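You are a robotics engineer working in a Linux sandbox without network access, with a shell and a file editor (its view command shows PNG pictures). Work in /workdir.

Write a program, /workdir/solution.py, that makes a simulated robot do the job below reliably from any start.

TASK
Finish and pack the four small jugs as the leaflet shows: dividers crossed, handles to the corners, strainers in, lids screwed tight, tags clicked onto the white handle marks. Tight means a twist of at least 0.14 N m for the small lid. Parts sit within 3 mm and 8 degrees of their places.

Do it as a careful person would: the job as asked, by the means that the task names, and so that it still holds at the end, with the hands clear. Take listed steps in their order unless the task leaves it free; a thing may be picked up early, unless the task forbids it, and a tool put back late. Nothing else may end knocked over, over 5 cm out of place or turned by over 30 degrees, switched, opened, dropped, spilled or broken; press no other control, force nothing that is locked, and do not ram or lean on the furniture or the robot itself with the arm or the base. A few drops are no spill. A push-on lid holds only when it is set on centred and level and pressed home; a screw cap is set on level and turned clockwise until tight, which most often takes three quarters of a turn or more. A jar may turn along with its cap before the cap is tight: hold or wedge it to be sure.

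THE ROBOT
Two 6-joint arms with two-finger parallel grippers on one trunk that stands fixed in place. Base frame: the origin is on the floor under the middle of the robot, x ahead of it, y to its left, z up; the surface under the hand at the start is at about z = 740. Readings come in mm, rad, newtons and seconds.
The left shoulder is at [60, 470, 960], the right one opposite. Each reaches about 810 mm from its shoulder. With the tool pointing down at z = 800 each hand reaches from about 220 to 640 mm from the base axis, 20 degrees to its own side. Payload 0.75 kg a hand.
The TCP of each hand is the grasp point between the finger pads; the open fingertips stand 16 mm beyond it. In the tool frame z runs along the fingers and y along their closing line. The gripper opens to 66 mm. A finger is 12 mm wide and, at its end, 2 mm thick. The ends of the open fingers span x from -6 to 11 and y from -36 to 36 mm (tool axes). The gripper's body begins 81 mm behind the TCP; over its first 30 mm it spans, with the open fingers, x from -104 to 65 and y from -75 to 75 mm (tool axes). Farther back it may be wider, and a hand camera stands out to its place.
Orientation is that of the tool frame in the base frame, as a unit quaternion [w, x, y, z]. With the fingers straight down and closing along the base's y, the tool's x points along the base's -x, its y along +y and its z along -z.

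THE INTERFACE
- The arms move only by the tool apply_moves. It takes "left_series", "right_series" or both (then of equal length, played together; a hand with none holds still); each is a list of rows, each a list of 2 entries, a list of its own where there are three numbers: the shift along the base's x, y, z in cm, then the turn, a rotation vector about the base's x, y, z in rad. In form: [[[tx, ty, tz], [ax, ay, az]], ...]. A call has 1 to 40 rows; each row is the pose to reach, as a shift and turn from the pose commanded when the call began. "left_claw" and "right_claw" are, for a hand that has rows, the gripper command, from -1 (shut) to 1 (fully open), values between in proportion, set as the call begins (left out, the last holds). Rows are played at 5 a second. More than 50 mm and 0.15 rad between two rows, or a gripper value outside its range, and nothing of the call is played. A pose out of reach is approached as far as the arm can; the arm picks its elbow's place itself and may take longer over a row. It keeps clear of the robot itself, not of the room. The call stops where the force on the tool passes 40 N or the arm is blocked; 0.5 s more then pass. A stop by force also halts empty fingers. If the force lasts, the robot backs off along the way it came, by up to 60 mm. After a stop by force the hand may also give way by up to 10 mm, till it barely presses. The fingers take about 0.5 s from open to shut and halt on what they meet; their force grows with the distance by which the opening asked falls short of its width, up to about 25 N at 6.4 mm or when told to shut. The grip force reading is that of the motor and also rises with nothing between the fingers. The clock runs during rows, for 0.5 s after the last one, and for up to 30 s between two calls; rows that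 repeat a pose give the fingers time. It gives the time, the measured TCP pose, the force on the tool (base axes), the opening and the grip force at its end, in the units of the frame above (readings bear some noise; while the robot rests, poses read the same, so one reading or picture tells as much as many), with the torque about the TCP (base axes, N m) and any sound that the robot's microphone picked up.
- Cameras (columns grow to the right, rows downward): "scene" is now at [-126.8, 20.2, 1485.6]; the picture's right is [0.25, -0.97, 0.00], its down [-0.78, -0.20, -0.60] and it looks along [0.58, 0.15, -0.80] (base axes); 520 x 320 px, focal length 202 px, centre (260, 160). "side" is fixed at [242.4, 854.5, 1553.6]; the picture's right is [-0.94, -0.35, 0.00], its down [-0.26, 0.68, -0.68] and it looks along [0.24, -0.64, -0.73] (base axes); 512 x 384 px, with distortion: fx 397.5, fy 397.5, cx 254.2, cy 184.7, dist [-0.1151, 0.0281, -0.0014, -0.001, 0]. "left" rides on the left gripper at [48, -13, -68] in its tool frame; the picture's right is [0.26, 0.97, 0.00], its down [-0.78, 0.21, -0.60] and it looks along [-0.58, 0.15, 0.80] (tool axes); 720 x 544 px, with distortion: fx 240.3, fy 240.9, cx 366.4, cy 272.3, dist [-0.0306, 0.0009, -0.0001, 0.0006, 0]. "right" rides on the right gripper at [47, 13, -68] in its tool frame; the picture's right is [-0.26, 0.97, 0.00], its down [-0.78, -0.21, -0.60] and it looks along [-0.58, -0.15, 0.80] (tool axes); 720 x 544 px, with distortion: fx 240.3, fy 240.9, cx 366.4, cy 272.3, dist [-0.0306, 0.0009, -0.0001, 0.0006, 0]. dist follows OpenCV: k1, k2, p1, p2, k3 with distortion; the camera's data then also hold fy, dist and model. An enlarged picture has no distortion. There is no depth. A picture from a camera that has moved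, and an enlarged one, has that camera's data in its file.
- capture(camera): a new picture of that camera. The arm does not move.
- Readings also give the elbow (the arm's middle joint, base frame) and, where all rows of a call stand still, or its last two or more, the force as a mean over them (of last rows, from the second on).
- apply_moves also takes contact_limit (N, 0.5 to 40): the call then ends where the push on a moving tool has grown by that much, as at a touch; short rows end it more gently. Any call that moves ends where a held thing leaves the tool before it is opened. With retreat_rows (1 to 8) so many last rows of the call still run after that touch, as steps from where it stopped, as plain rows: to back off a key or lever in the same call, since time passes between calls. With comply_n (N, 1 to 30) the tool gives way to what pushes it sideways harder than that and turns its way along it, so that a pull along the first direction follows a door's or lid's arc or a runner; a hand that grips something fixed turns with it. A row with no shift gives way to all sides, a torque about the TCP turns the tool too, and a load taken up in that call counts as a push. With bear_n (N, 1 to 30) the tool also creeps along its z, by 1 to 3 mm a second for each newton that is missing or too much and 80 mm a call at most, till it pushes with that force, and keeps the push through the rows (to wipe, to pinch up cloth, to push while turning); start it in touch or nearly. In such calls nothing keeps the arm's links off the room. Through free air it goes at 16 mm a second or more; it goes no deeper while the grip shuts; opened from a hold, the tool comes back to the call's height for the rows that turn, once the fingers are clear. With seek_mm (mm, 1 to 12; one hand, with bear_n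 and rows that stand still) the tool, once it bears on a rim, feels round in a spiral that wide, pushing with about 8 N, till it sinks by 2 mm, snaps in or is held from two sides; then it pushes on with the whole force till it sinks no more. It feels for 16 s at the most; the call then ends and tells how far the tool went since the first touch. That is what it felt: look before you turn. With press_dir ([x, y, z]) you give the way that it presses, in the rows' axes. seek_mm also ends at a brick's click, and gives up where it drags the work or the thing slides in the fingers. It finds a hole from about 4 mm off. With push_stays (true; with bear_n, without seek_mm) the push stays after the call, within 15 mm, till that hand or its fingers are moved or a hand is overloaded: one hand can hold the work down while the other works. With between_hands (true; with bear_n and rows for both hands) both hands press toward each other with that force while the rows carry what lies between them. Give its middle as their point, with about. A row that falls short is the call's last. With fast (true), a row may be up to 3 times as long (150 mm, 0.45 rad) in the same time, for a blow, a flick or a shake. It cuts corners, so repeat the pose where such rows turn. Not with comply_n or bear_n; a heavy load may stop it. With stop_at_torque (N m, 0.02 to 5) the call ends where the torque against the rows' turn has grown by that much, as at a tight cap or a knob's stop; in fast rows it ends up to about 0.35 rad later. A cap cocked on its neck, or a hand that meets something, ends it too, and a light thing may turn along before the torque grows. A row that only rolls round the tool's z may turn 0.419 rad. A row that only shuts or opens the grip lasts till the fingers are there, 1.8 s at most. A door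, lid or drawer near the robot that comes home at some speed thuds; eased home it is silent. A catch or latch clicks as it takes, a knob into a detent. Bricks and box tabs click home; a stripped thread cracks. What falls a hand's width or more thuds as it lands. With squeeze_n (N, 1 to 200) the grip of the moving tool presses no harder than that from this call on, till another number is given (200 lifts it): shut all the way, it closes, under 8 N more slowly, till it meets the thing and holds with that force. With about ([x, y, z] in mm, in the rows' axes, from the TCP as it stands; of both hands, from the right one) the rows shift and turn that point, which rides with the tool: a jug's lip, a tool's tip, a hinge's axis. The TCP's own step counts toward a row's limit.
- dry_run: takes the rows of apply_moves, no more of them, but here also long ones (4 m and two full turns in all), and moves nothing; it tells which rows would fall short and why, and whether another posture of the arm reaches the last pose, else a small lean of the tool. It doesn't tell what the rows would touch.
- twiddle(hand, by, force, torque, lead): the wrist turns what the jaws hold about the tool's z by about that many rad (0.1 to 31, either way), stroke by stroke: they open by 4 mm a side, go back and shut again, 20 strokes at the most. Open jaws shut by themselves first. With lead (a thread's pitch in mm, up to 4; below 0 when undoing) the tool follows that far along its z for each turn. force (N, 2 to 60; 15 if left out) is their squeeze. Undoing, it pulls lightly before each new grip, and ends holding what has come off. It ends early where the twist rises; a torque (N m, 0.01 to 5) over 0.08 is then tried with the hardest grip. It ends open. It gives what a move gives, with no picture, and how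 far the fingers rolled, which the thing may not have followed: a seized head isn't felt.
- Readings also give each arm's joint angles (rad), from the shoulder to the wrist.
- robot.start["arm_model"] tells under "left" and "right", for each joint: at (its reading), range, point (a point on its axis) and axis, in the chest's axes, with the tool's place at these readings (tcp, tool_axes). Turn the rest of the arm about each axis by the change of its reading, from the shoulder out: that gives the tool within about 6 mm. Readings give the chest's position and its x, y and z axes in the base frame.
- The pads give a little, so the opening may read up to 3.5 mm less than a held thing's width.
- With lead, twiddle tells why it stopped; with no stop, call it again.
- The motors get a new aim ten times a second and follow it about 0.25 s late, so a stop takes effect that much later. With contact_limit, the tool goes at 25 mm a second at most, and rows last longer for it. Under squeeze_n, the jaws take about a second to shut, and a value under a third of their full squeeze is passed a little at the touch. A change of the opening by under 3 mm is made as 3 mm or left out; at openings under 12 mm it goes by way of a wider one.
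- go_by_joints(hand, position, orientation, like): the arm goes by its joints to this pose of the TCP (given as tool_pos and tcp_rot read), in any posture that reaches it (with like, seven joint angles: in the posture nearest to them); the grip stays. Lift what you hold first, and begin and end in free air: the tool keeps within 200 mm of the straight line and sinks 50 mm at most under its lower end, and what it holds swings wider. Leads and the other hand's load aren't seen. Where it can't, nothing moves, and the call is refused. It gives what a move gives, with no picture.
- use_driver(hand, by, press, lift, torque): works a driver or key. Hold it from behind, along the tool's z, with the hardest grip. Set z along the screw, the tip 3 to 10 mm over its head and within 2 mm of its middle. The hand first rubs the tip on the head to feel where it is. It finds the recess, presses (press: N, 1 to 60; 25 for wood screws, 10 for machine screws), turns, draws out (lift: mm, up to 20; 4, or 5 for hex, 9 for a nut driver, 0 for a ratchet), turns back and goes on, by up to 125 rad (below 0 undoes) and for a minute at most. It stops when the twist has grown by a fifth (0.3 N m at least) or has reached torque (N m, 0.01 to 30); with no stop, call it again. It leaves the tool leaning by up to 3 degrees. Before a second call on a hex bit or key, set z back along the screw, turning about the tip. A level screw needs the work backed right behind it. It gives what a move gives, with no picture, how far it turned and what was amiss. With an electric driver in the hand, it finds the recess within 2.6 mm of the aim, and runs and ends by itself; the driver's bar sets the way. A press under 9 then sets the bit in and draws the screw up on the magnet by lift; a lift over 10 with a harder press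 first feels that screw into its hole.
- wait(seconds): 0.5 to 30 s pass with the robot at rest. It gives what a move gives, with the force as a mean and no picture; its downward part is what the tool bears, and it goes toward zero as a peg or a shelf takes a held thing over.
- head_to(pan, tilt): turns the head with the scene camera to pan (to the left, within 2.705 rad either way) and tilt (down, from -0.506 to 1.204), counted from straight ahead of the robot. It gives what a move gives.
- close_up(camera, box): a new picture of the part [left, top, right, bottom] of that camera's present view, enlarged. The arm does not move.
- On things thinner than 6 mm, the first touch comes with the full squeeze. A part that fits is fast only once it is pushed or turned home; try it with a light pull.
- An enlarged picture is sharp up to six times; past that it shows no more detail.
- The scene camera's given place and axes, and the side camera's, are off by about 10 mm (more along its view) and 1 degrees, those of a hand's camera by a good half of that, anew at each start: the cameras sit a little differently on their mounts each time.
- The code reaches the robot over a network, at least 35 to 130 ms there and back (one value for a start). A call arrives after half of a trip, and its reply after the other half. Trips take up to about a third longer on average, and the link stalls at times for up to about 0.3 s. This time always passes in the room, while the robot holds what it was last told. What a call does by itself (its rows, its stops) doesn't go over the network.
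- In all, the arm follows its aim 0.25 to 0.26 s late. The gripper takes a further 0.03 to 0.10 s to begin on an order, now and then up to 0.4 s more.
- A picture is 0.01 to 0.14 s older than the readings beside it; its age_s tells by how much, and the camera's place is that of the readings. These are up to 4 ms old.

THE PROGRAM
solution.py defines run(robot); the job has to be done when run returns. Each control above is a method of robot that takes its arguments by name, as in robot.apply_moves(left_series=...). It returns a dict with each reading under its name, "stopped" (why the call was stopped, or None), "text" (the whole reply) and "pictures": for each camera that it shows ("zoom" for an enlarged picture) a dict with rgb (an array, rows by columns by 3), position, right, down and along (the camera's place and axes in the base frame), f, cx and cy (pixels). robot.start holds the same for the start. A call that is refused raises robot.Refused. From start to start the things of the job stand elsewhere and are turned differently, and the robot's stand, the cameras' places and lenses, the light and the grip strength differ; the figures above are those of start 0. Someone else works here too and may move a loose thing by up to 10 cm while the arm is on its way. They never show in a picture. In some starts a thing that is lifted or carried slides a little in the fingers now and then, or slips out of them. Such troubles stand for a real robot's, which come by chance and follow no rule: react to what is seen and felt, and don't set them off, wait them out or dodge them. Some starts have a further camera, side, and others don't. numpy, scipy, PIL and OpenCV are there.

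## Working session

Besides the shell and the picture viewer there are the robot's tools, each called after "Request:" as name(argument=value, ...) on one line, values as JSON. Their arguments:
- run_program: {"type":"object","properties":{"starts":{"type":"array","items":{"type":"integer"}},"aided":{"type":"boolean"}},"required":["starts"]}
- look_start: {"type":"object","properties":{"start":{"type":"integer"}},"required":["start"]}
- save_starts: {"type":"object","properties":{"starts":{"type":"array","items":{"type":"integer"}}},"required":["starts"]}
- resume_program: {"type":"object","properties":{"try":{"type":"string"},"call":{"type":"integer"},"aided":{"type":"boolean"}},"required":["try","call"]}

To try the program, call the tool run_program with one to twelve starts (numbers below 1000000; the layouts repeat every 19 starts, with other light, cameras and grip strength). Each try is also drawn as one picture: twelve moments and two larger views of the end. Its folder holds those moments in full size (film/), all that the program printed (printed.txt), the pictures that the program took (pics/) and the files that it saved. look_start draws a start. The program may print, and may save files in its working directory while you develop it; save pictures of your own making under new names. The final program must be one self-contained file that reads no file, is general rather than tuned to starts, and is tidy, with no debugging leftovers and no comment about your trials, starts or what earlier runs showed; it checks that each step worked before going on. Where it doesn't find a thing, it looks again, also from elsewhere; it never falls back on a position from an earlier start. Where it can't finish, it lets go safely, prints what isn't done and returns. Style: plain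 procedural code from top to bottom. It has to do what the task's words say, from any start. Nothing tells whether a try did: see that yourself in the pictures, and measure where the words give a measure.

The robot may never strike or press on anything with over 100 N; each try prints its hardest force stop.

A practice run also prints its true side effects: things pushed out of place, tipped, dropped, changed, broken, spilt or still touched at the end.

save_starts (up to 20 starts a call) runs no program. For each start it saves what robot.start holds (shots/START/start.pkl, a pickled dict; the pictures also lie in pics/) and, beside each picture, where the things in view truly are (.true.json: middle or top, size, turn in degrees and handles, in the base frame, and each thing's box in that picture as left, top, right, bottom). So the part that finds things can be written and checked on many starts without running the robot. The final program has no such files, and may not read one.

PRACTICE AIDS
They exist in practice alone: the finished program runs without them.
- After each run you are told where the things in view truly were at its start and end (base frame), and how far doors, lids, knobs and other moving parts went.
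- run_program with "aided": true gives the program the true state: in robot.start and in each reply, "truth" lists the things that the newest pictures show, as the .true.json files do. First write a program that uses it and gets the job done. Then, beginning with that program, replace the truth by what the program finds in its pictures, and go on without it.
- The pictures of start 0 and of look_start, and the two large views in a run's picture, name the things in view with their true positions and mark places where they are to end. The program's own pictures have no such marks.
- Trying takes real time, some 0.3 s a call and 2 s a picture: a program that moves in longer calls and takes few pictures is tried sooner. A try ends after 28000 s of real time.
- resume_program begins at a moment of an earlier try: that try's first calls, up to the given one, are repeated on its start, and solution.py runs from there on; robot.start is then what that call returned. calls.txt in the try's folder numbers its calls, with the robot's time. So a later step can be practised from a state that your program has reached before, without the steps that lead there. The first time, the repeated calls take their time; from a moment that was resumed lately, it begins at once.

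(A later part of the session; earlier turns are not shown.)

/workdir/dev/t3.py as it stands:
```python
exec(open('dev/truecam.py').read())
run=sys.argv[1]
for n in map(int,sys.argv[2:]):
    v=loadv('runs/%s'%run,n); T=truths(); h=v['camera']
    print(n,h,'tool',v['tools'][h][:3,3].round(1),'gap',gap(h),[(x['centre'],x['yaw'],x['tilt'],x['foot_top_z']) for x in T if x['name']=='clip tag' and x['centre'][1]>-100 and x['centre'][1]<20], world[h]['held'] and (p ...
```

```bash
cd /workdir; cat src/60_grasp.py src/65_relay.py src/70_dividers.py
```

```text
# ---------------------------------------------------------------- choosing grasps

# For each kind, its width between the fingers and the opening with which they come.
WIDTHS = {"carton": (4, 24), "divider": (3, 22), "cross divider": (3, 22), "jug": (59, 66), "lid": (59, 66),
          "strainer": (42.4, 56), "tag": (21, 34), "fallen divider": (3, 22)}
HOVER = 55.0
GENTLE = 14.0                   # N; a harder grip squashes a tag's clip
GIVE = np.radians([0.3, 0.25, 0.3, 1.3, 0.3, 0])        # of each joint, for a load of 1 N m


def pinch(point, yaw, lean, depth, x):
    """The tool's pose that has a point between the pads, so far behind the tips and at the tool's x."""
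    return pointing(point, yaw, lean, yaw) @ shift(-x, 0, depth - TIP)


def grasps(kind):
    """The tool's poses for holding a kind, in its frame, each with a cost."""
    leans = (0, 8, -8, 16, -16, 24, 32)
    if kind == "fallen divider":
        leans, depth = (0, 15, -15, 30, -30, 42, -42), 12
        holds = [((CARD_LENGTH - CARD_HALF, y, FLAP - 9), 90, abs(y) / 30) for y in (0, 25, -25)]
    elif "divider" in kind:
        flap = 1 if kind == "divider" else -1
        holds = [((x * end, 0, CARD_HEIGHT - 8), 0, x / 30) for x in (28, 50, 75, 98) for end in (1, -1)]
        holds += [((end * (CARD_LENGTH - CARD_HALF), end * flap * 17, CARD_HEIGHT - 8), 90, 4) for end in (1, -1)]
        depth = 12
    elif kind == "carton":
        middle, leans, depth = (INNER + OUTER) / 2, (0, 12, -12), 12
        holds = [((-middle, y, WALL_TOP - 8), 90, 0) for y in range(-90, 91, 30)]
        holds += [((x, middle, WALL_TOP - 8), 0, 0) for x in range(-90, 91, 30)]
    elif kind == "jug":
        holds, depth = [((0, 0, RIM - 18), yaw, abs(yaw) / 20) for yaw in (0, 15, -15, 30, -30)], 12
    elif kind == "lid":
        holds, depth = [((0, 0, CAP_LOW + 7.5), yaw, abs(yaw) / 40) for yaw in (0, 25, -25, 50, -50)], 3.5
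    elif kind == "strainer":
        holds, depth = [((0, 0, STRAINER_TOP - 1), yaw, 0) for yaw in range(0, 180, 30)], 5
    else:
        holds, depth = [((0, 0, -6), 0, 0)], 4
    return [(pinch(point, yaw + flip, lean, depth, 0 if kind == "lid" and not lean else PAD), cost + abs(lean) / 10)
            for point, yaw, cost in holds for flip in (0, 180) for lean in leans]


def reach_cost(hand, pose, rise):
    """How awkward a pose is for the arm, also when raised; infinite where it is out of reach."""
    spare = min(leeway(hand, pose), leeway(hand, shift(z=rise) @ pose))
    return np.inf if spare < 0 else max(0, 16 - spare) / 6


def room_cost(hand, pose, opening, tree):
    free = min(clearance(tree, hand_dots(hand, shift(z=z) @ pose, opening)) for z in (0, 25))
    return np.inf if free < 3.5 else max(0, 14 - free) / 3


def best_grasp(hand, thing, start, goals, rise, extra=lambda grasp: 0):
    """The cheapest way for a hand to take a thing from a pose to one of the goals: cost, grasp and goal.

    rise: from how high above it the goal is approached; extra: a grasp's further cost.
    The cost is infinite where there is no way.
    """
    width, opening = WIDTHS[thing["kind"]]
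    tree = obstacles(hand, thing, *[lid for lid in things("lid") if lid["on"] is thing])
    options, best = [], (np.inf, None, None)
    for grasp, cost in grasps(thing["kind"]):
        cost += reach_cost(hand, start @ grasp, 35) + extra(grasp)
        if cost < np.inf:
            ends = sorted((reach_cost(hand, goal @ grasp, rise), k) for k, goal in enumerate(goals))
            options.append((cost, grasp, ends))
    for cost, grasp, ends in sorted(options, key=lambda option: option[0] + option[2][0][0]):
        if cost + ends[0][0] >= best[0]:
            break
        cost += room_cost(hand, start @ grasp, opening, tree)
        for end, k in ends:
            if cost + end < best[0]:
                total = cost + end + room_cost(hand, goals[k] @ grasp, min(opening, width + 8), tree)
                best = min(best, (total, grasp, goals[k]), key=lambda option: option[0])
    return best


# ---------------------------------------------------------------- picking up and setting down

def bear(hand, pose, push, point=(0, 0, 0)):
    """Aims the tool at a pose, and strains its soft joints so that a point of it pushes with about that force (N)."""
    joints = joints_for(hand, pose)
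    strain = GIVE * (jacobian(hand, joints, carry(pose, point))[:3].T @ push) / 1000
    world[hand]["way"] = np.zeros(6)
    aim = command(hand, joints + strain, np.zeros(6))
    return drive(hand, line(world[hand]["aim"], aim, 8) + [aim])


def held_up(hand):
    """Whether the tool stays where it is under a light push downward."""
    start, joints = tool(hand)[2, 3], joints_now(hand)
    for _ in range(3):
        if force(hand)[2] > 8:
            break
        play(hand, [shift(z=-3) @ world[hand]["aim"]] * 2)
        if start - tool(hand)[2, 3] > 1.5:
            learn(hand, joints_now(hand) - joints)
            return False
    return True


def lower(hand, pose, point=(0, 0, 0), step=10.0, beyond=0.0):
    """Goes down to a pose, or so many mm beyond, in corrected steps; gives the height that is left.

    Where it is held up, the arm eases off and stays.
    """
    arm = world[hand]
    for _ in range(30):
        height, bands = tool(hand)[2, 3] - pose[2, 3], (arm["bias"].copy(), arm["way"].copy())
        if height + beyond < 1.5:
            break
        down = min(step, height + beyond, max(4.0, height - 1) if beyond else step)
        down = height + beyond if height + beyond - down < 3 else down
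        servo(hand, shift(z=height - down) @ pose, point, max(2.0, 0.4 * down))
        lagging = height - (tool(hand)[2, 3] - pose[2, 3]) < 0.3 * down and down > 3
        if force(hand)[2] > 15 or (lagging and held_up(hand)):
            height = tool(hand)[2, 3] - pose[2, 3]
            arm["bias"], arm["way"] = bands
            drive(hand, [command(hand, joints_now(hand), arm["way"])])
            return height
        if down < 3:
            break
    return tool(hand)[2, 3] - pose[2, 3]


def fits_grip(hand, thing):
    """Whether the fingers' opening is that of a hold on the thing."""
    return gap(hand) > 0.7 and abs(gap(hand) - WIDTHS[thing["kind"]][0] + 1.5) < 3.5


def shut_on(hand, thing, grasp):
    """Shuts the fingers; tells whether they hold the thing."""
    grip(hand, 0, squeeze_n=GENTLE if thing["kind"] == "tag" else 200)
    if not fits_grip(hand, thing):
        return False
    if holder(thing):
        world[holder(thing)]["held"] = None
    world[hand]["held"] = thing
    held = inverse(tool(hand)) @ thing["pose"]
    thing["grasp"] = shift(y=-carry(held @ grasp, (PAD, 0, TIP))[1]) @ held
    return True


def close_on(hand, thing, grasp):
    """Brings the fingers round a thing and shuts them; False if it was elsewhere or is not held."""
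    opening = WIDTHS[thing["kind"]][1]
    sunk = (FLAP if thing["kind"] == "fallen divider" else TOPS[thing["kind"]][0]) - carry(grasp, (PAD, 0, TIP))[2]
    travel(hand, above(hand, thing["pose"] @ grasp, sunk + HOVER), opening)
    if not in_place(hand, thing, 9):
        return False
    go(hand, above(hand, thing["pose"] @ grasp, sunk + 20), 15)
    if not in_place(hand, thing, 4):
        return False
    for _ in range(3):
        servo(hand, shift(z=sunk + 10) @ thing["pose"] @ grasp)
        settle(hand, shift(z=sunk + 7) @ thing["pose"] @ grasp, 1.3)
        left = lower(hand, thing["pose"] @ grasp)
        trace("AT", thing["kind"], between(thing["pose"] @ grasp, tool(hand)))  # DBG
        if left > -(3 if thing["kind"] in ("lid", "tag") else 6):
            break
        go(hand, above(hand, thing["pose"] @ grasp, sunk + 25), 8)
    if left < 4 and shut_on(hand, thing, grasp):
        return True
    grip(hand, opening)
    go(hand, above(hand, tool(hand), sunk + HOVER), 15)
    return False


def let_go(hand, opening, rise):
    """Opens the fingers and draws them straight up."""
    thing, world[hand]["held"] = world[hand]["held"], None
    if thing:
        relocate(thing, standing(*thing["pose"][:3, 3], yaw_of(thing["pose"])))
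    if grip(hand, opening) < opening - 3:
        go(hand, shift(z=6) @ tool(hand))
        grip(hand, opening)
    go(hand, above(hand, tool(hand), rise), 8)


def holding(hand, pose):
    """The tool's pose that has the held thing at a pose."""
    return pose @ inverse(world[hand]["held"]["grasp"])


def pick(hand, thing, plan):
    """Takes a thing up with the grasp that the plan gives, and gives the plan's goal."""
    kind, fallen = thing["kind"], thing.get("fallen")
    for _ in range(6):
        if (thing["kind"], thing.get("fallen")) != (kind, fallen):
            raise Trouble("a %s has fallen over" % kind)
        cost, grasp, goal = plan()
        if cost == np.inf:
            break
        trace("PICK", hand, thing["kind"], float(cost), grasp[:3, 3], "lean", float(tilt_of(grasp)), "yaw", float(yaw_of(grasp)))  # DBG
        if close_on(hand, thing, grasp):
            if not fallen and thing["pose"][2, 3] < TABLE + TOPS[kind][1] + 12:
                thing["from"] = thing["pose"]
            return goal
    raise Trouble("the %s hand could not take a %s" % (hand, kind))


# ---------------------------------------------------------------- bringing small parts to the left hand

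HANDY = 6.0                     # the highest cost of a grasp that the left hand takes without help
TAG_RISE = 68.0                 # from so high above its place, a tag's disc passes over the rail or a handle


def stages(thing):
    """Free places that both arms reach."""
    if thing["kind"] == "tag":
        rail = things("rail")[0]["pose"]
        poses = [rail @ standing(x, 0, CLIP, yaw) for x in range(-88, -31, 14) for yaw in (0, 180)]
    else:
        poses = [standing(x, y, thing["pose"][2, 3], 0) for x in range(305, 420, 20) for y in range(-60, 41, 20)]
    others = cKDTree(np.concatenate([carry(other["pose"], DOTS[other["kind"]]) for other in world["things"]
                                     if other is not thing and other["kind"] != "rail"]))
    free = [pose for pose in poses if others.query(carry(pose, LOAD_DOTS[thing["kind"]]))[0].min() > 14]
    return sorted(free, key=lambda pose: pose[0, 3] + 2 * abs(pose[1, 3] + 25))[:12]


def hover(hand, pose_of, support=None):
    """Carries the held thing to a pose that hangs on its hold and on its support, and looks at both there."""
    for _ in range(4):
        travel(hand, within_reach(hand, holding(hand, pose_of())))
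        if not check_hold(hand):
            raise Trouble("the %s is not in the hand" % world[hand]["held"]["kind"])
        if support is None or in_place(hand, support):
            return


def set_down(hand, pose):
    """Sets the held thing down at a pose: a tag on the rail, anything else on the table."""
    thing = world[hand]["held"]
    if thing["kind"] == "tag":
        rail = things("rail")[0]
        local = inverse(rail["pose"]) @ pose
        local[2, 3], rail["pose"][2, 3] = CLIP, thing["from"][2, 3] - CLIP
        hang(hand, thing, rail, local)
        pose = rail["pose"] @ local
    else:
        hover(hand, lambda: shift(z=35) @ pose)
        foot = thing["grasp"][:3, 3]
        settle(hand, holding(hand, shift(z=28) @ pose), 3.0, foot)
        lower(hand, holding(hand, pose), foot)
    relocate(thing, shift(z=pose[2, 3] - thing["pose"][2, 3]) @ thing["pose"])
    let_go(hand, WIDTHS[thing["kind"]][1], 50)


def relay_plan(thing, stage):
    yaws, rise = ((0,), TAG_RISE + 20) if thing["kind"] == "tag" else (range(0, 360, 45), 35)
    return best_grasp("right", thing, thing["pose"], [stage @ turn("z", yaw) for yaw in yaws], rise)


def lift(hand):
    """Lifts the held thing off the table, or a tag off the rail."""
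    go(hand, above(hand, tool(hand), TAG_RISE if world[hand]["held"]["kind"] == "tag" else 30), 10)


def bring_near(thing, stage):
    """The right hand sets a thing down where the left one can take it."""
    stage = pick("right", thing, lambda: relay_plan(thing, stage))
    lift("right")
    set_down("right", stage)
    in_place("right", thing)
    rest("right")


def fetch(kind, goals, rise, extra=lambda grasp: 0):
    """The left hand takes the handiest loose thing of a kind for one of the goals; gives the thing and that goal."""
    def plan(thing, start):
        return best_grasp("left", thing, start, goals(), rise, extra)

    thing = world["left"]["held"]
    if thing:
        return thing, min(goals(), key=lambda goal: reach_cost("left", holding("left", goal), rise))
    loose = sorted((one for one in things(kind) if one["on"] is None), key=lambda one: -one["pose"][1, 3])
    cost, thing = min(((plan(one, one["pose"])[0], one) for one in loose), key=lambda option: option[0])
    trace("PLAN", kind, thing["pose"][:3, 3], float(cost))  # DBG
    if cost > HANDY:
        relays = [(plan(one, stage)[0] + 0.3 * k, one, stage) for k, one in enumerate(loose) for stage in stages(one)]
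        for relayed, one, stage in sorted(relays, key=lambda option: option[0]):
            if relayed + 2 >= cost:
                break
            rest("left")
            if relay_plan(one, stage)[0] < np.inf:
                thing = one
                bring_near(thing, stage)
                break
    goal = pick("left", thing, lambda: plan(thing, thing["pose"]))
    lift("left")
    return thing, goal


# ---------------------------------------------------------------- dividers

MEETINGS = [standing(340, 30, 885, yaw) for yaw in (90, -90)]
# For a hand that holds a divider by a flap from the side, it is held out askew.
ASKEW = {"left": [standing(340, 30, 905, yaw) for yaw in (120, -60)],
         "right": [standing(340, 30, 895, yaw) for yaw in (60, -120)]}
FACING = pointing((250, 120, 1045), -30)        # from here the left camera sees the face of a divider that is held out


def divider_cells(divider):
    first = -90 if divider["kind"] == "divider" else 0
    return [standing(0, 0, FLOOR, first + flip) for flip in (0, 180)]


def measure_swing(divider):
    """The left camera looks how far a divider has swung down that the right hand holds by its face near one end."""
    def fitting(swing):
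        divider["grasp"] = slid(grasp, 0, 0, swing)
        return search([view], divider, 10, step=2.0)[1] - 0.1 * (swing != 0)

    travel("left", FACING)
    view, grasp = look("left"), divider["grasp"]
    put(view, divider, view["tools"]["right"] @ slid(grasp, 0, 0, max(range(-60, 61, 2), key=fitting)))
    trace("SWING", float(tilt_of(divider["pose"])))  # DBG


def meeting_for(hand):
    """Where a hand holds its divider out to the other one."""
    meetings = ASKEW[hand] if tilt_of(world[hand]["held"]["grasp"]) > 40 else MEETINGS
    return min(meetings, key=lambda pose: np.linalg.norm(holding(hand, pose)[:3, 3] - world[hand]["shoulder"]))


def take_by_end(divider):
    """The right hand takes an upright divider by the end that is toward it."""
    def by_near_end(grasp):
        pads = carry(grasp, (PAD, 0, 4))
        return 0 if abs(pads[0]) > 90 and carry(divider["pose"], pads)[1] < divider["pose"][1, 3] else np.inf

    pick("right", divider, lambda: best_grasp("right", divider, divider["pose"], MEETINGS, 0, by_near_end))


def raise_divider(divider, kind):
    """Gets a fallen divider into the right hand, if need be by way of the left one.

    On its side it is taken by the flap that points up, and can be turned upright as either kind.
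    """
    upright = np.eye(4) if divider["kind"] == kind else ON_ITS_SIDE[kind]

    def plan(hand):
        goals = MEETINGS if divider["kind"] == kind else [pose @ inverse(upright) for pose in ASKEW[hand]]
        return best_grasp(hand, divider, divider["pose"], goals, 0,
                          lambda grasp: np.inf if hand == "right" and abs(grasp[0, 3]) < 90 else 0)

    if not holder(divider):
        for hand in HANDS:
            rest(hand)
        hand = min(HANDS, key=lambda hand: plan(hand)[0] + 4 * (hand == "left"))
        pick(hand, divider, lambda: plan(hand))
        go(hand, clear_above(hand, tool(hand)), 10)
    divider.update(kind=kind, pose=divider["pose"] @ upright, grasp=divider["grasp"] @ upright)
    if holder(divider) == "left":
        hover("left", lambda: meeting_for("left"))
        take_by_end(divider)
        let_go("left", 24, 45)
        rest("left")
    divider["fallen"] = False


def fetch_divider(divider):
    """The right hand takes a divider by one end and passes it to the left one, which holds it near its middle."""
    def left_plan():
        places = [the_carton()["pose"] @ cell for cell in divider_cells(divider)]
        return best_grasp("left", divider, divider["pose"], places, 110)

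    if not holder(divider):
        take_by_end(divider)
        lift("right")
    meeting = meeting_for("right")
    if abs(divider["grasp"][1, 1]) > 0.7:
        travel("right", within_reach("right", holding("right", meeting)))
        measure_swing(divider)
    hover("right", lambda: meeting)
    place = pick("left", divider, left_plan)
    divider["cell"] = min(divider_cells(divider), key=lambda cell: np.abs(the_carton()["pose"] @ cell - place).sum())
    let_go("right", 24, 45)
    rest("right")


def watch_carton():
    """The right hand's camera looks at the carton from the side, where it sees the face of the cross divider."""
    x, y = the_carton()["pose"][:2, 3]
    travel("right", clear_above("right", pointing((x - 40, y - 290, 960), 80, 25, 80)), 66)


def insert_divider(divider):
    """One lower corner goes in first and pushes its wall a little toward the left arm; then the other one follows."""
    rim = WALL_TOP - FLOOR
    end = np.sign(carry(inverse(place_of(divider)), world["left"]["shoulder"])[0])
    corner = shift(end * CARD_LENGTH)

    def posed(along, height, tilt):
        return place_of(divider) @ shift(end * along, 0, height) @ corner @ turn("y", end * tilt) @ inverse(corner)

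    def past_wall():
        return (inverse(posed(0, rim - 10, 5)) @ divider["pose"] @ corner)[0, 3] - end * (INNER - 1)

    def slide_down():
        for _ in range(3):
            left = lower("left", holding("left", posed(0, 0, 0)), foot, 14, 6)
            check_hold("left")
            height = (divider["pose"] - place_of(divider))[2, 3]
            trace("LEFT", float(left), between(place_of(divider), divider["pose"]))  # DBG
            if max(left, height) < 8 and tilt_of(divider["pose"]) < 4:
                return True
            settle("left", holding("left", posed(0, height + 3, 0)), 1.5, foot, 3)
        return False

    for _ in range(3):
        hover("left", lambda: posed(-8, rim + 25, 5), the_carton())
        foot = divider["grasp"][:3, 3]
        settle("left", holding("left", posed(-8, rim + 10, 5)), 1.2, foot)
        if lower("left", holding("left", posed(-8, rim - 10, 5)), foot) < 5:
            settle("left", holding("left", posed(7, rim - 10, 5)), 1.5, foot, 3)
            trace("PAST", float(past_wall()))  # DBG
            relocate(the_carton(), shift(*past_wall() * place_of(divider)[:3, 0]) @ the_carton()["pose"])
            if not spot("left", the_carton(), 14):
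                raise Trouble("the carton is not to be seen")
            trace("PAST", float(past_wall()))  # DBG
            divider["grasp"] = divider["grasp"] @ shift(-past_wall())
            settle("left", holding("left", posed(1, rim - 10, 5)), 1.0, foot, 3)
            servo("left", holding("left", posed(1, rim - 12, 2.5)), foot)
            servo("left", holding("left", posed(1, rim - 14, 0)), foot)
            look("left")  # DBG
            if slide_down():
                release_in_carton(divider)
                return
        go("left", above("left", tool("left"), rim + 25 - (divider["pose"] - place_of(divider))[2, 3]), 10)
    raise Trouble("a divider does not go down into the carton")


def put_divider(kind):
    divider = (things(kind) + things("fallen divider"))[0]
    if divider.get("fallen"):
        raise_divider(divider, kind)
    if divider["on"] is None:
        if holder(divider) != "left":
            fetch_divider(divider)
        if kind == "cross divider":
            watch_carton()
        insert_divider(divider)
    rest("right")
    centre(divider, 2.4)
```

```bash
cd /workdir; cat src/68_carton.py src/72_jugs.py src/74_strainers.py src/76_lids.py src/78_tags.py src/90_job.py
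```

```text
# ---------------------------------------------------------------- the carton

# The cells in the order of filling, farthest from the left arm first, as places in the carton.
CELLS = [standing(CELL * x, CELL * y, FLOOR, np.degrees(np.arctan2(-y, -x)))
         for x, y in ((1, -1), (1, 1), (-1, -1), (-1, 1))]
FARTHEST = 562.0                # from the left shoulder to a jug whose lid the upright tool reaches


def the_carton():
    return things("carton")[0]


def overreach(pose):
    """By how much a cell of the carton at this pose is too far away."""
    return max(np.linalg.norm((pose @ cell)[:2, 3] - world["left"]["shoulder"][:2]) for cell in CELLS) - FARTHEST


def pulls(carton):
    """Short, free shifts of the carton toward the left arm, the best first."""
    others = cKDTree(np.concatenate([carry(thing["pose"], DOTS[thing["kind"]]) for thing in world["things"]
                                     if not rests_on(thing, carton)]))
    walls = carry(carton["pose"], LOAD_DOTS["carton"])

    def free(way):
        return others.query(walls + way, distance_upper_bound=20)[0].min()

    options, least = [], min(6, free(0) - 1)
    for heading in radial(range(70, 220, 10)):
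        for length in range(8, 170, 5):
            over, spare = overreach(shift(*length * heading) @ carton["pose"]), free(length * heading)
            if spare < least:
                break
            if over < overreach(carton["pose"]) - 3:
                cost = length + 5 * max(0, over + 10) + 100 * (over > 0) + 60 * (length > 45) + 8 * max(0, 15 - spare)
                options.append((cost, length * heading))
    return [way for _, way in sorted(options, key=lambda option: option[0])]


def draw_carton_near():
    """Slides the carton toward the left arm by its wall, if a cell is out of that arm's reach."""
    carton = the_carton()

    def plan():
        for way in pulls(carton)[:12:3]:
            def off_centre(grasp):
                return abs(np.cross(unit(way), (carton["pose"] @ grasp)[:3, 3] - carton["pose"][:3, 3])[2]) / 15

            best = best_grasp("left", carton, carton["pose"], [shift(*way) @ carton["pose"]], 50, off_centre)
            if best[0] < np.inf:
                return best
        return np.inf, None, None

    for _ in range(2):
        if world["left"]["held"] or overreach(carton["pose"]) < -5 or plan()[0] == np.inf:
            return
        goal, height = pick("left", carton, plan), carton["pose"][2, 3]
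        go("left", holding("left", goal), 6)
        relocate(carton, shift(z=height - carton["pose"][2, 3]) @ carton["pose"])
        let_go("left", 20, 90)
        in_place("left", carton)
        trace("PULLED", between(goal, carton["pose"]), float(overreach(carton["pose"])))  # DBG


def place_of(thing):
    """Where a jug or a divider is to stand."""
    return the_carton()["pose"] @ thing["cell"]


def plan_in_carton(thing):
    return best_grasp("left", thing, thing["pose"], [place_of(thing)], WALL_TOP + 8 if thing["on"] is None else 12)


def release_in_carton(thing):
    relocate(thing, shift(z=place_of(thing)[2, 3] - thing["pose"][2, 3]) @ thing["pose"])
    thing["on"] = the_carton()
    let_go("left", WIDTHS[thing["kind"]][1], 85)


def stand(thing):
    """Lets the held jug or divider down on its place from just above it."""
    foot = thing["grasp"][:3, 3]
    servo("left", holding("left", place_of(thing) @ shift(1, 0, 10)), foot)
    settle("left", holding("left", place_of(thing) @ shift(z=5)), 0.8, foot, 10, 3.5)
    trace("LEFT", between(place_of(thing), thing["pose"]))  # DBG
    release_in_carton(thing)


def off_place(thing):
    """Looks from above at a jug or a divider in the carton; gives how far it is off, 8 degrees counting as 3 mm."""
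    away = (tool("left") - thing["pose"])[:3, 3]
    if np.hypot(*away[:2]) > 70 or away[2] < TOPS[thing["kind"]][0] + 45:
        cost, grasp, _ = plan_in_carton(thing)
        if cost == np.inf:
            raise Trouble("a %s in the carton is out of reach" % thing["kind"])
        travel("left", above("left", thing["pose"] @ grasp, 85), WIDTHS[thing["kind"]][1])
    in_place("left", the_carton())
    in_place("left", thing)
    off = inverse(place_of(thing)) @ thing["pose"]
    trace("OFF", thing["kind"], off[:3, 3], float(yaw_of(off)))  # DBG
    toward_handle = (shift(20) @ off @ shift(-20))[:2, 3]
    return max(np.hypot(*off[:2, 3]), np.hypot(*toward_handle), off[2, 3] - 3, abs(yaw_of(off)) * 3 / 8)


def centre(thing, within):
    """Measures how a jug or a divider stands in the carton, and sets it right where it is off."""
    for tries in range(5):
        if not holder(thing):
            if off_place(thing) < within + (2.8 - within) * tries / 4:
                return
            pick("left", thing, lambda: plan_in_carton(thing))
            go("left", above("left", tool("left"), 12), 4)
        check_hold("left")
        stand(thing)
    raise Trouble("a %s does not stay on its place" % thing["kind"])


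# ---------------------------------------------------------------- jugs

def jug_in(cell):
    return next((jug for jug in things("jug") if jug["on"] and jug["cell"] is cell), None)


def insert_jug(cell):
    """Takes the handiest loose jug and lets it down into a cell, with its handle to the corner."""
    rim, jug = WALL_TOP - FLOOR, world["left"]["held"]
    if jug is None:
        loose = [jug for jug in things("jug") if jug["on"] is None]
        for jug in loose:
            jug["cell"] = cell
        jug = min(loose, key=lambda jug: plan_in_carton(jug)[0])
        pick("left", jug, lambda: plan_in_carton(jug))
        lift("left")
        check_hold("left")
    hover("left", lambda: place_of(jug) @ shift(3.5, 0, rim + 22), the_carton())
    foot = jug["grasp"][:3, 3]
    settle("left", holding("left", place_of(jug) @ shift(3.5, 0, rim + 8)), 2.0, foot)
    if lower("left", holding("left", place_of(jug) @ shift(3.5, 0, 20)), foot, 16) > 12:
        raise Trouble("a jug does not go down into its cell")
    check_hold("left")
    spot("left", the_carton())
    stand(jug)


def put_jug(cell):
    if jug_in(cell) is None:
        insert_jug(cell)
    centre(jug_in(cell), 2.0)


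# ---------------------------------------------------------------- strainers

def part_of(jug, kind):
    return next((part for part in things(kind) if part["on"] is jug), None)


def insert_strainer(jug):
    """The strainer's body is led into the neck; its flange is let go just over the rim."""
    in_neck = [standing(0, 0, SEAT + 33, yaw) for yaw in range(0, 360, 30)]
    strainer, goal = fetch("strainer", lambda: [jug["pose"] @ pose for pose in in_neck], 35)
    yaw = yaw_of(inverse(jug["pose"]) @ goal)

    def posed(z):
        return jug["pose"] @ standing(0, 0, z, yaw)

    for _ in range(3):
        hover("left", lambda: posed(RIM + 14), jug)
        foot = strainer["grasp"][:3, 3]
        release = RIM + 4 - carry(inverse(strainer["grasp"]), finger_section(0))[:, 2].min()
        settle("left", holding("left", posed(NECK + 10)), 1.0, foot, level=7)
        left = lower("left", holding("left", posed(release)), foot)
        trace("LEFT", float(left), between(posed(release), strainer["pose"]))  # DBG
        if left < 12:
            let_go("left", 52, 45)
            strainer["pose"], strainer["on"] = posed(SEAT), jug
            return
        go("left", above("left", tool("left"), 25), 8)
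    raise Trouble("a strainer does not go into its jug")


def put_strainer(cell):
    jug = jug_in(cell)
    if part_of(jug, "strainer") is None:
        insert_strainer(jug)
    strainer = part_of(jug, "strainer")
    in_place("left", jug)
    seat = strainer["pose"]
    seen = spot("left", strainer)
    trace("RESULT", between(seat, strainer["pose"]), float(seen))  # DBG
    off, strainer["pose"] = between(seat, strainer["pose"]), seat
    if not seen or np.linalg.norm(off[:3]) > 4:
        raise Trouble("a strainer does not sit in its jug")


# ---------------------------------------------------------------- lids

THREAD_START, THREAD_TURN = 163.0, 360.0    # the lid's height as its thread takes, and the turn from there
THREAD_END = 159.5
SNUG, TIGHT = 0.17, 0.34                    # N m as read; the wrist's friction adds up to 0.05


def wrist_angle(hand):
    return np.degrees(read_joints(hand)[5])


def roll(degrees, step, aside=(0, 0), **options):
    """Turns the left tool clockwise about its own axis; gives the angle by which it went."""
    aim, count, before = shift(*aside) @ world["left"]["aim"], int(np.ceil(degrees / step)), wrist_angle("left")
    play("left", [aim @ turn("z", degrees * k / count) for k in range(1, count + 1)], **options)
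    return wrist_angle("left") - before


def twist_felt():
    return world["reply"]["left_moment"][2]


def set_lid_on(jug):
    """Sets a lid level into a jug's mouth, turned so that its lever will end over the handle."""
    def posed(z):
        return jug["pose"] @ standing(0, 0, z, THREAD_TURN)

    def upright_and_wound_back(grasp):
        wound = np.degrees(joints_for("left", posed(THREAD_START) @ grasp)[5])
        return np.inf if tilt_of(grasp) > 1 else max(0, wound) / 60

    lid, _ = fetch("lid", lambda: [posed(THREAD_START + 8)], 12, upright_and_wound_back)
    for _ in range(4):
        hover("left", lambda: posed(RIM + 18), jug)
        foot = lid["grasp"][:3, 3]
        settle("left", holding("left", posed(RIM + 7)), 0.8, foot)
        left = lower("left", holding("left", posed(THREAD_START)), foot, 6, 5)
        trace("LEFT", float(left), between(posed(THREAD_START), lid["pose"]))  # DBG
        if left < 4:
            lid.update(on=jug, turned=0.0, askew=0.0)
            return
        go("left", above("left", tool("left"), 12), 5)
    raise Trouble("a lid does not go into its jug")


def release_lid(lid):
    """Lets go of a lid that sits in its jug; the jug may have gone along with it."""
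    jug, held = lid["on"], lid["pose"]
    along = max(0, lid["turned"] - THREAD_TURN)
    relocate(jug, standing(*held[:2, 3], jug["pose"][2, 3], yaw_of(jug["pose"]) - along))
    lid["turned"] -= along
    lid["pose"] = standing(*carry(jug["pose"], (0, 0, THREAD_START - lid["turned"] / 120)), yaw_of(held))
    let_go("left", 66, 58)


def regrip(lid):
    """Takes a lid that sits in its jug anew, upright and with the wrist wound back."""
    def winding(grasp):
        return wrapped(np.degrees(joints_for("left", lid["pose"] @ grasp)[5]) - 15)

    def plan():
        return 0, min((grasp for grasp, _ in grasps("lid") if tilt_of(grasp) < 1), key=winding), None

    if holder(lid):
        release_lid(lid)
    pick("left", lid, plan)


def tighten(lid):
    """Screws a lid down till it stops.

    The hand presses on it and keeps to the jug's place; at the end the jug's handle is wedged in the carton's corner.
    """
    axis, lead = place_of(lid["on"])[:2, 3], np.zeros(2)

    def steer():
        before = lead.copy()
        lead[:] = np.clip(lead + 0.5 * (axis - tool("left")[:2, 3]), -7, 7)
        return lead - before

    def press(newtons):
        steer()
        bear("left", pointing((*(axis + lead), tool("left")[2, 3]), yaw_of(tool("left")) + 180), -newtons * UP)

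    fresh = holder(lid) and np.hypot(*lid["grasp"][:2, 3]) < 2 and tilt_of(lid["grasp"]) < 2
    firm, stop_at, snug_at = False, -np.inf, np.inf
    for _ in range(90):
        ahead = THREAD_TURN - lid["turned"]
        if not fresh or wrist_angle("left") > 160 or (ahead < 200 and wrist_angle("left") + ahead > 140 and not firm):
            regrip(lid)
            fresh, firm, lead[:] = True, False, 0
        if ahead > 30 and twist_felt() < SNUG:
            press(7)
            lid["turned"] += roll(min(60, ahead - 25, 166 - wrist_angle("left")), 8, stop_at_torque=0.2)
            firm = False
        else:
            if not firm:
                press(10)
            lid["turned"] += roll(4, 2) if twist_felt() < SNUG else roll(2, 2, steer())
            firm = True
        trace("TURN", float(lid["turned"]), "twist", float(twist_felt()), "Fz", float(force("left")[2]), lid["pose"][:2, 3] - axis, lead)  # DBG
        snug_at = min(snug_at, lid["turned"]) if twist_felt() > SNUG else np.inf
        if twist_felt() > TIGHT or (lid["turned"] > snug_at + 20 and twist_felt() > SNUG + 0.04):
            if lid["turned"] > THREAD_TURN - 8 or lid["turned"] < stop_at + 10:
                return
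            stop_at, fresh = lid["turned"], False
    raise Trouble("a lid does not get tight")


def put_lid(cell):
    jug = jug_in(cell)
    if part_of(jug, "lid") is None:
        draw_carton_near()
        set_lid_on(jug)
    lid = part_of(jug, "lid")
    if not lid.get("tight"):
        tighten(lid)
        release_lid(lid)
        in_place("left", lid)
        seen = lid["pose"]
        jug["pose"] = standing(*seen[:2, 3], jug["pose"][2, 3], yaw_of(jug["pose"]))
        in_place("left", jug)
        trace("RESULT", between(jug["pose"], seen), "jug", between(place_of(jug), jug["pose"]))  # DBG
        short = wrapped(yaw_of(seen) - yaw_of(jug["pose"]) - lid["askew"])
        if short > 5:
            lid["turned"] = THREAD_TURN - short
            raise Trouble("a lid is not screwed home")
        yaw = lid["askew"] + np.clip(short - np.clip(short, -1.5, 1.5), -3, 3)
        lid.update(pose=jug["pose"] @ standing(0, 0, THREAD_END, yaw), tight=True)
    centre(jug, 2.2)


# ---------------------------------------------------------------- tags

TAG_PLACE = shift(MARK[0], 0, MARK[2] + CLIP)
TOUCHING = 0.6                  # this high over its place, a tag rests on the handle before it snaps
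ASTRIDE = 6.5                   # below this height over its place, both legs of a tag's clip are beside the bar
BETWEEN_LEGS = 15.0             # held up above this height, it stands on its long leg, below it on its short one


def push_down(hand, pose, newtons):
    """Pushes the held tag down in short, corrected steps till it snaps or that force is felt; gives the height left."""
    arm, tag = world[hand], world[hand]["held"]
    top, bands = tag["grasp"][:3, 3], (arm["bias"].copy(), arm["way"].copy())
    for _ in range(16):
        height = (tag["pose"] - pose)[2, 3]
        servo(hand, holding(hand, shift(z=height - (4.0 if force(hand)[2] < 8 else 2.8)) @ pose), top, 1.5)
        trace("PUSH", force(hand), (inverse(pose) @ tag["pose"])[:3, 3], world["snapped"])  # DBG
        true_push(tag)  # DBG
        if world["snapped"] or force(hand)[2] > newtons or (tag["pose"] - pose)[2, 3] < -4:
            break
    arm["bias"], arm["way"] = bands
    bear(hand, tool(hand), -2 * UP, top)
    return (tag["pose"] - pose)[2, 3]


def click_home(hand, pose):
    """Grips the tag that hangs on a handle hard, and pushes till it snaps; where it doesn't, the grip is eased again.

    The height at which it has touched tells how far it truly is from the camera.
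    """
    tag = world[hand]["held"]
    ray = (tool(hand) @ world[hand]["mount"] - tag["pose"])[:3, 3]
    nearer = np.clip(TOUCHING - (tag["pose"] - pose)[2, 3], -3, 3) * ray / ray[2]
    tag["grasp"] = inverse(tool(hand)) @ shift(*nearer) @ tag["pose"]
    trace("NEARER", nearer)  # DBG
    grip(hand, 0, squeeze_n=200)
    pose = pose @ turn("y", _TILT)  # DBG
    settle(hand, holding(hand, shift(z=TOUCHING + 1) @ pose), 1.2, tag["grasp"][:3, 3], 4)
    push_down(hand, pose, 22)
    if not world["snapped"]:
        grip(hand, 0, squeeze_n=GENTLE)


def hang(hand, tag, support, local):
    """Hangs the held tag astride the rail, or clicks it onto a jug's handle; its disc goes down beside that first."""
    on_jug, offsets = support["kind"] == "jug", itertools.cycle((0.5, 2, -1.5))
    world["snapped"], along, aside = False, next(offsets), -0.4

    def posed(height, away):
        return support["pose"] @ local @ shift((along - max(0, away)) * on_jug, -away, height)

    hover(hand, lambda: posed(TAG_RISE, 9), support)
    for _ in range(6):
        if lower(hand, holding(hand, posed(29, 6)), step=18) > 6:
            break
        if not (check_hold(hand) and spot(hand, support)):
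            raise Trouble("the tag or the %s is not to be seen" % support["kind"])
        legs = carry(tag["grasp"], (0, 0, -14))
        servo(hand, holding(hand, posed(23, 1)), legs)
        settle(hand, holding(hand, posed(18, aside)), 0.9, legs, 4)
        look(hand, bounds(tag, tag["pose"], 10))  # DBG
        left = push_down(hand, posed(0, aside), 8)
        if left < ASTRIDE and on_jug and not world["snapped"]:
            click_home(hand, posed(0, 0))
        if world["snapped"] or (left < ASTRIDE and not on_jug):
            return
        if left < ASTRIDE:
            along = next(offsets)
        else:
            aside += 1.7 if left > BETWEEN_LEGS else -1.7
        look(hand, bounds(tag, tag["pose"], 10))  # DBG
        go(hand, holding(hand, tag["pose"] @ shift(-3 * on_jug, 0, max(2, 20 - left))), 8)
        go(hand, holding(hand, posed(31, 4)), 8)
    raise Trouble("a tag does not go on the %s" % support["kind"])


def put_tag(count):
    """Clicks the handiest loose tag onto one of the jugs that have none, unless so many have one."""
    bare = [jug for jug in things("jug") if part_of(jug, "tag") is None]
    if len(CELLS) - len(bare) >= count:
        return
    bare = [jug for jug in bare if not _FAR or abs(yaw_of(jug["pose"])) > 90]  # DBG
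    draw_carton_near()
    tag, goal = fetch("tag", lambda: [jug["pose"] @ TAG_PLACE @ shift(z=12) for jug in bare], TAG_RISE - 12,
                      lambda grasp: 1.5 * (tilt_of(grasp) > 20))
    jug = min(bare, key=lambda jug: np.linalg.norm((jug["pose"] @ TAG_PLACE - goal)[:3, 3]))
    hang("left", tag, jug, TAG_PLACE)
    tag["on"] = jug
    trace("HOME", (inverse(jug["pose"] @ TAG_PLACE) @ tag["pose"])[:3, 3])  # DBG
    let_go("left", WIDTHS["tag"][1], 50)
    tag["pose"] = jug["pose"] @ TAG_PLACE
    in_place("left", jug)
    trace("RESULT", "jug", between(place_of(jug), jug["pose"]), "TRUE", true_tag(tag))  # DBG


# ---------------------------------------------------------------- the job

def find_lost(hand, thing):
    """Looks for a thing that has slipped out of a hand: on its place, if that is below it, or else on the table."""
    kind, place, yaw = thing["kind"], thing["pose"][:2, 3], yaw_of(thing["pose"])
    if kind in ("lid", "strainer"):
        seats = [(jug, jug["pose"] @ shift(z=THREAD_START if kind == "lid" else SEAT))
                 for jug in things("jug") if jug["on"] and part_of(jug, kind) is None]
    else:
        seats = [(the_carton(), place_of(thing))] if "cell" in thing else []
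    for support, seat in seats:
        if np.linalg.norm(seat[:2, 3] - place) < 35:
            relocate(thing, standing(*seat[:3, 3], yaw))
            if spot(hand, thing, 14) > 0.55:
                thing["on"] = support
                if kind == "lid":
                    thing.update(turned=0.0, askew=yaw_of(thing["pose"]) - yaw_of(seat))
                return
    relocate(thing, standing(*place, TABLE + TOPS[kind][1], yaw))
    in_place(hand, thing)


def lift_clear(hand):
    """Sees what a hand still holds, lets go of what is on its place already, and lifts the hand clear."""
    world["reply"] = world["robot"].wait(seconds=0.5)
    thing = world[hand]["held"]
    if thing and not fits_grip(hand, thing):
        world[hand]["held"] = None
        if thing["on"] is None:
            world["lost"].append((hand, thing))
    elif thing and thing["kind"] == "lid" and thing["on"]:
        release_lid(thing)
    elif thing and (thing["kind"] == "carton" or thing["on"]):
        let_go(hand, WIDTHS[thing["kind"]][1], 60)
    if world[hand]["held"] is None and gap(hand) < 20:
        grip(hand, 24)
    go(hand, clear_above(hand, tool(hand)), 10)


def recover():
    """Puts the arms in order after a trouble, and looks for what they have lost."""
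    for hand in HANDS:
        lift_clear(hand)
    while world["lost"]:
        find_lost(*world["lost"][0])
        world["lost"].pop(0)
    thing = world["right"]["held"]
    if thing and "divider" not in thing["kind"]:
        set_down("right", thing["from"])
    if world["right"]["held"] is None:
        rest("right")


def attempt(step, *arguments):
    """Does a step; after a trouble it puts the arms in order and tries again, four times in all."""
    for tries in range(4):
        try:
            if tries:
                recover()
            return step(*arguments)
        except (Trouble, world["robot"].Refused) as trouble:
            print("Trouble:", trouble)
            trace("TROUBLE", trouble)  # DBG
    raise Trouble("four tries have failed")


def put_back(hand):
    if world[hand]["held"]:
        set_down(hand, world[hand]["held"]["from"])


def put_below(hand):
    thing = world[hand]["held"]
    if thing:
        lower(hand, shift(z=TABLE + TOPS[thing["kind"]][1] - thing["pose"][2, 3]) @ tool(hand))
        let_go(hand, WIDTHS[thing["kind"]][1], 60)


def leave():
    """Sets down what the hands hold, where it came from or else on what is below, and takes them away from the work."""
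    for hand, step in itertools.product(HANDS, (lift_clear, put_back, put_below, rest)):
        try:
            step(hand)
        except Exception as trouble:
            print("Trouble:", trouble)


def steps():
    """The steps of the job in their order: what each one is called, its function and its arguments."""
    def each(name, step, arguments=CELLS):
        return [("%s %d" % (name, k + 1), step, argument) for k, argument in enumerate(arguments)]

    return ([("finding the parts", lambda: take_stock(calibrate())),
             ("carton within reach", draw_carton_near),
             ("divider", put_divider, "divider"),
             ("cross divider", put_divider, "cross divider"),
             ("carton within reach", draw_carton_near)]
            + each("jug", put_jug) + each("strainer", put_strainer) + each("lid", put_lid)
            + each("tag", put_tag, (1, 2, 3, 4)) + each("last look at jug", lambda cell: centre(jug_in(cell), 1.6)))


def run(robot):
    set_up(robot)
    to_do = steps()
    try:
        while to_do:
            attempt(*to_do[0][1:])
            to_do.pop(0)
    except Exception as trouble:
        print("Stopped: %s. Not done: %s." % (trouble, ", ".join(step[0] for step in to_do)))
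    leave()
```

```bash
cd /workdir; cat /tmp/t3.py; cat dev/drop.py; cat dev/off.py; cat tw.sh; grep -n -E "found|FALLEN|match|TROUBLE" runs/075_start77/printed.txt | cut -c1-220 | head -70
```

```text
exec(open('/workdir/dev/off.py').read()); exec(open('/workdir/dev/shape.py').read())
import json,time
_t=trace
def trace(*a):
    if a[0]=='FALLEN': _t(*a)
run='runs/'+sys.argv[1]; views=[loadv(run,int(n)) for n in sys.argv[2:]]
d=[t for t in world['things'] if 'divider' in t['kind'] and t['on'] is None][int(os.environ.get('K',0))]; place=d['pose'][:2,3]; t=time.time()
print(find_fallen(views,d,(place-205,place+205)),d['pose'][:3,3],time.time()-t)
tile([show(v) for v in views],2,sc=.8)
import traceback as _tb
def drop(hand):
    grip(hand,14); world['robot'].wait(seconds=1); grip(hand,0)
def run(robot):
    d=begin(robot); kind=_KIND
    for where in _DROPS:
        trace('STEP',where)
        try:
            div=(things(kind)+things('fallen divider'))[0]
            if div['on']: print('in place'); put_divider(kind); break
            if div.get('fallen'): raise_divider(div,kind)
            if where in ('meeting','lift','mid') and not holder(div):
                pick("right", div, lambda: best_grasp("right", div, div["pose"], MEETINGS, 0, lambda g: 0 if abs(carry(g,(PAD,0,4))[0])>90 and carry(div['pose']@g,(PAD,0,4))[1]<div['pose'][1,3] else np.inf)); lift('right')
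                if where=='meeting': travel('right',holding('right',meeting_for('right')))
                if where=='mid': travel('right',holding('right',standing(450,-60,850,yaw_of(div['pose']))))
                drop('right')
            else:
                fetch_divider(div); print('handed over',where,int(world['reply']['t']))
                if where=='end': put_divider(kind); print('put'); break
                if where=='carton': travel('left',within_reach('left',holding('left',place_of(div)@shift(0,0,125))))
                elif where!='here': travel('left',within_reach('left',holding('left',standing(*where[:3],yaw_of(div['pose'])+where[3]))))
                drop('left')
            recover(); print('found',div['kind'],div['pose'][:3,3].round(),round(yaw_of(div['pose'])),round(tilt_of(div['pose'])),int(world['reply']['t']))
        except Trouble as t:
            print('TROUBLE',where,t); trace('STOPPED',_tb.format_exc())
            try: recover()
            except Trouble as t: print('TROUBLE again',t); break
        checkpoint('d%d'%_log['call'])
    leave()
_KIND='divider'
# offline access to the sources
import glob,pickle,sys,os
os.environ.setdefault('OMP_NUM_THREADS','1'); os.environ.setdefault('OPENBLAS_NUM_THREADS','1')
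exec(compile(''.join(open(f).read() for f in sorted(glob.glob('/workdir/src/*.py')))+open('/workdir/dev/dbg.py').read(),'all','exec'))
_log['off']='print'
np.set_printoptions(suppress=True,linewidth=200,precision=2)
class FakeRobot: pass
def fake(start):
    r=FakeRobot(); r.start=pickle.load(open(f'/workdir/shots/{start%19}/start.pkl','rb')); set_up(r)
def old(f):
    p=pickle.load(open(f,'rb')); world['reply']=p['state']
    cam=min(HANDS,key=lambda h:np.linalg.norm(p['position']-p['state'][h+'_tool_pos']))
    return view_of(cam,p)
def loadv(run,n):
    d=pickle.load(open(f'{run}/v{n:03d}.pkl','rb')); world.update(d['world']); world['reply']=d['reply']
    v=d['view']; v['rgb']=cv2.imdecode(v['rgb'],1); return v
#!/bin/bash
for r in "$@"; do echo "== $r"; awk '/ TURN /{ if($3>345) printf "%d:%d ", $3,$5*100; next} / RESULT .* jug \[/ && !/TRUE/{s=$0; sub(/.*RESULT/,"",s); gsub(/[\[\]]/," ",s); split(s,a," "); printf " => short %.1f jug %.1f %.1f %.1f\n",a[6],a[8],a[9],a[13]}' runs/$r/log.txt; done | cut -c1-250
1:found cross divider [ 608. -107.  741.] -86 0 231
2:TROUBLE mid a cross divider is not to be found
3:TROUBLE again a cross divider is not to be found
```

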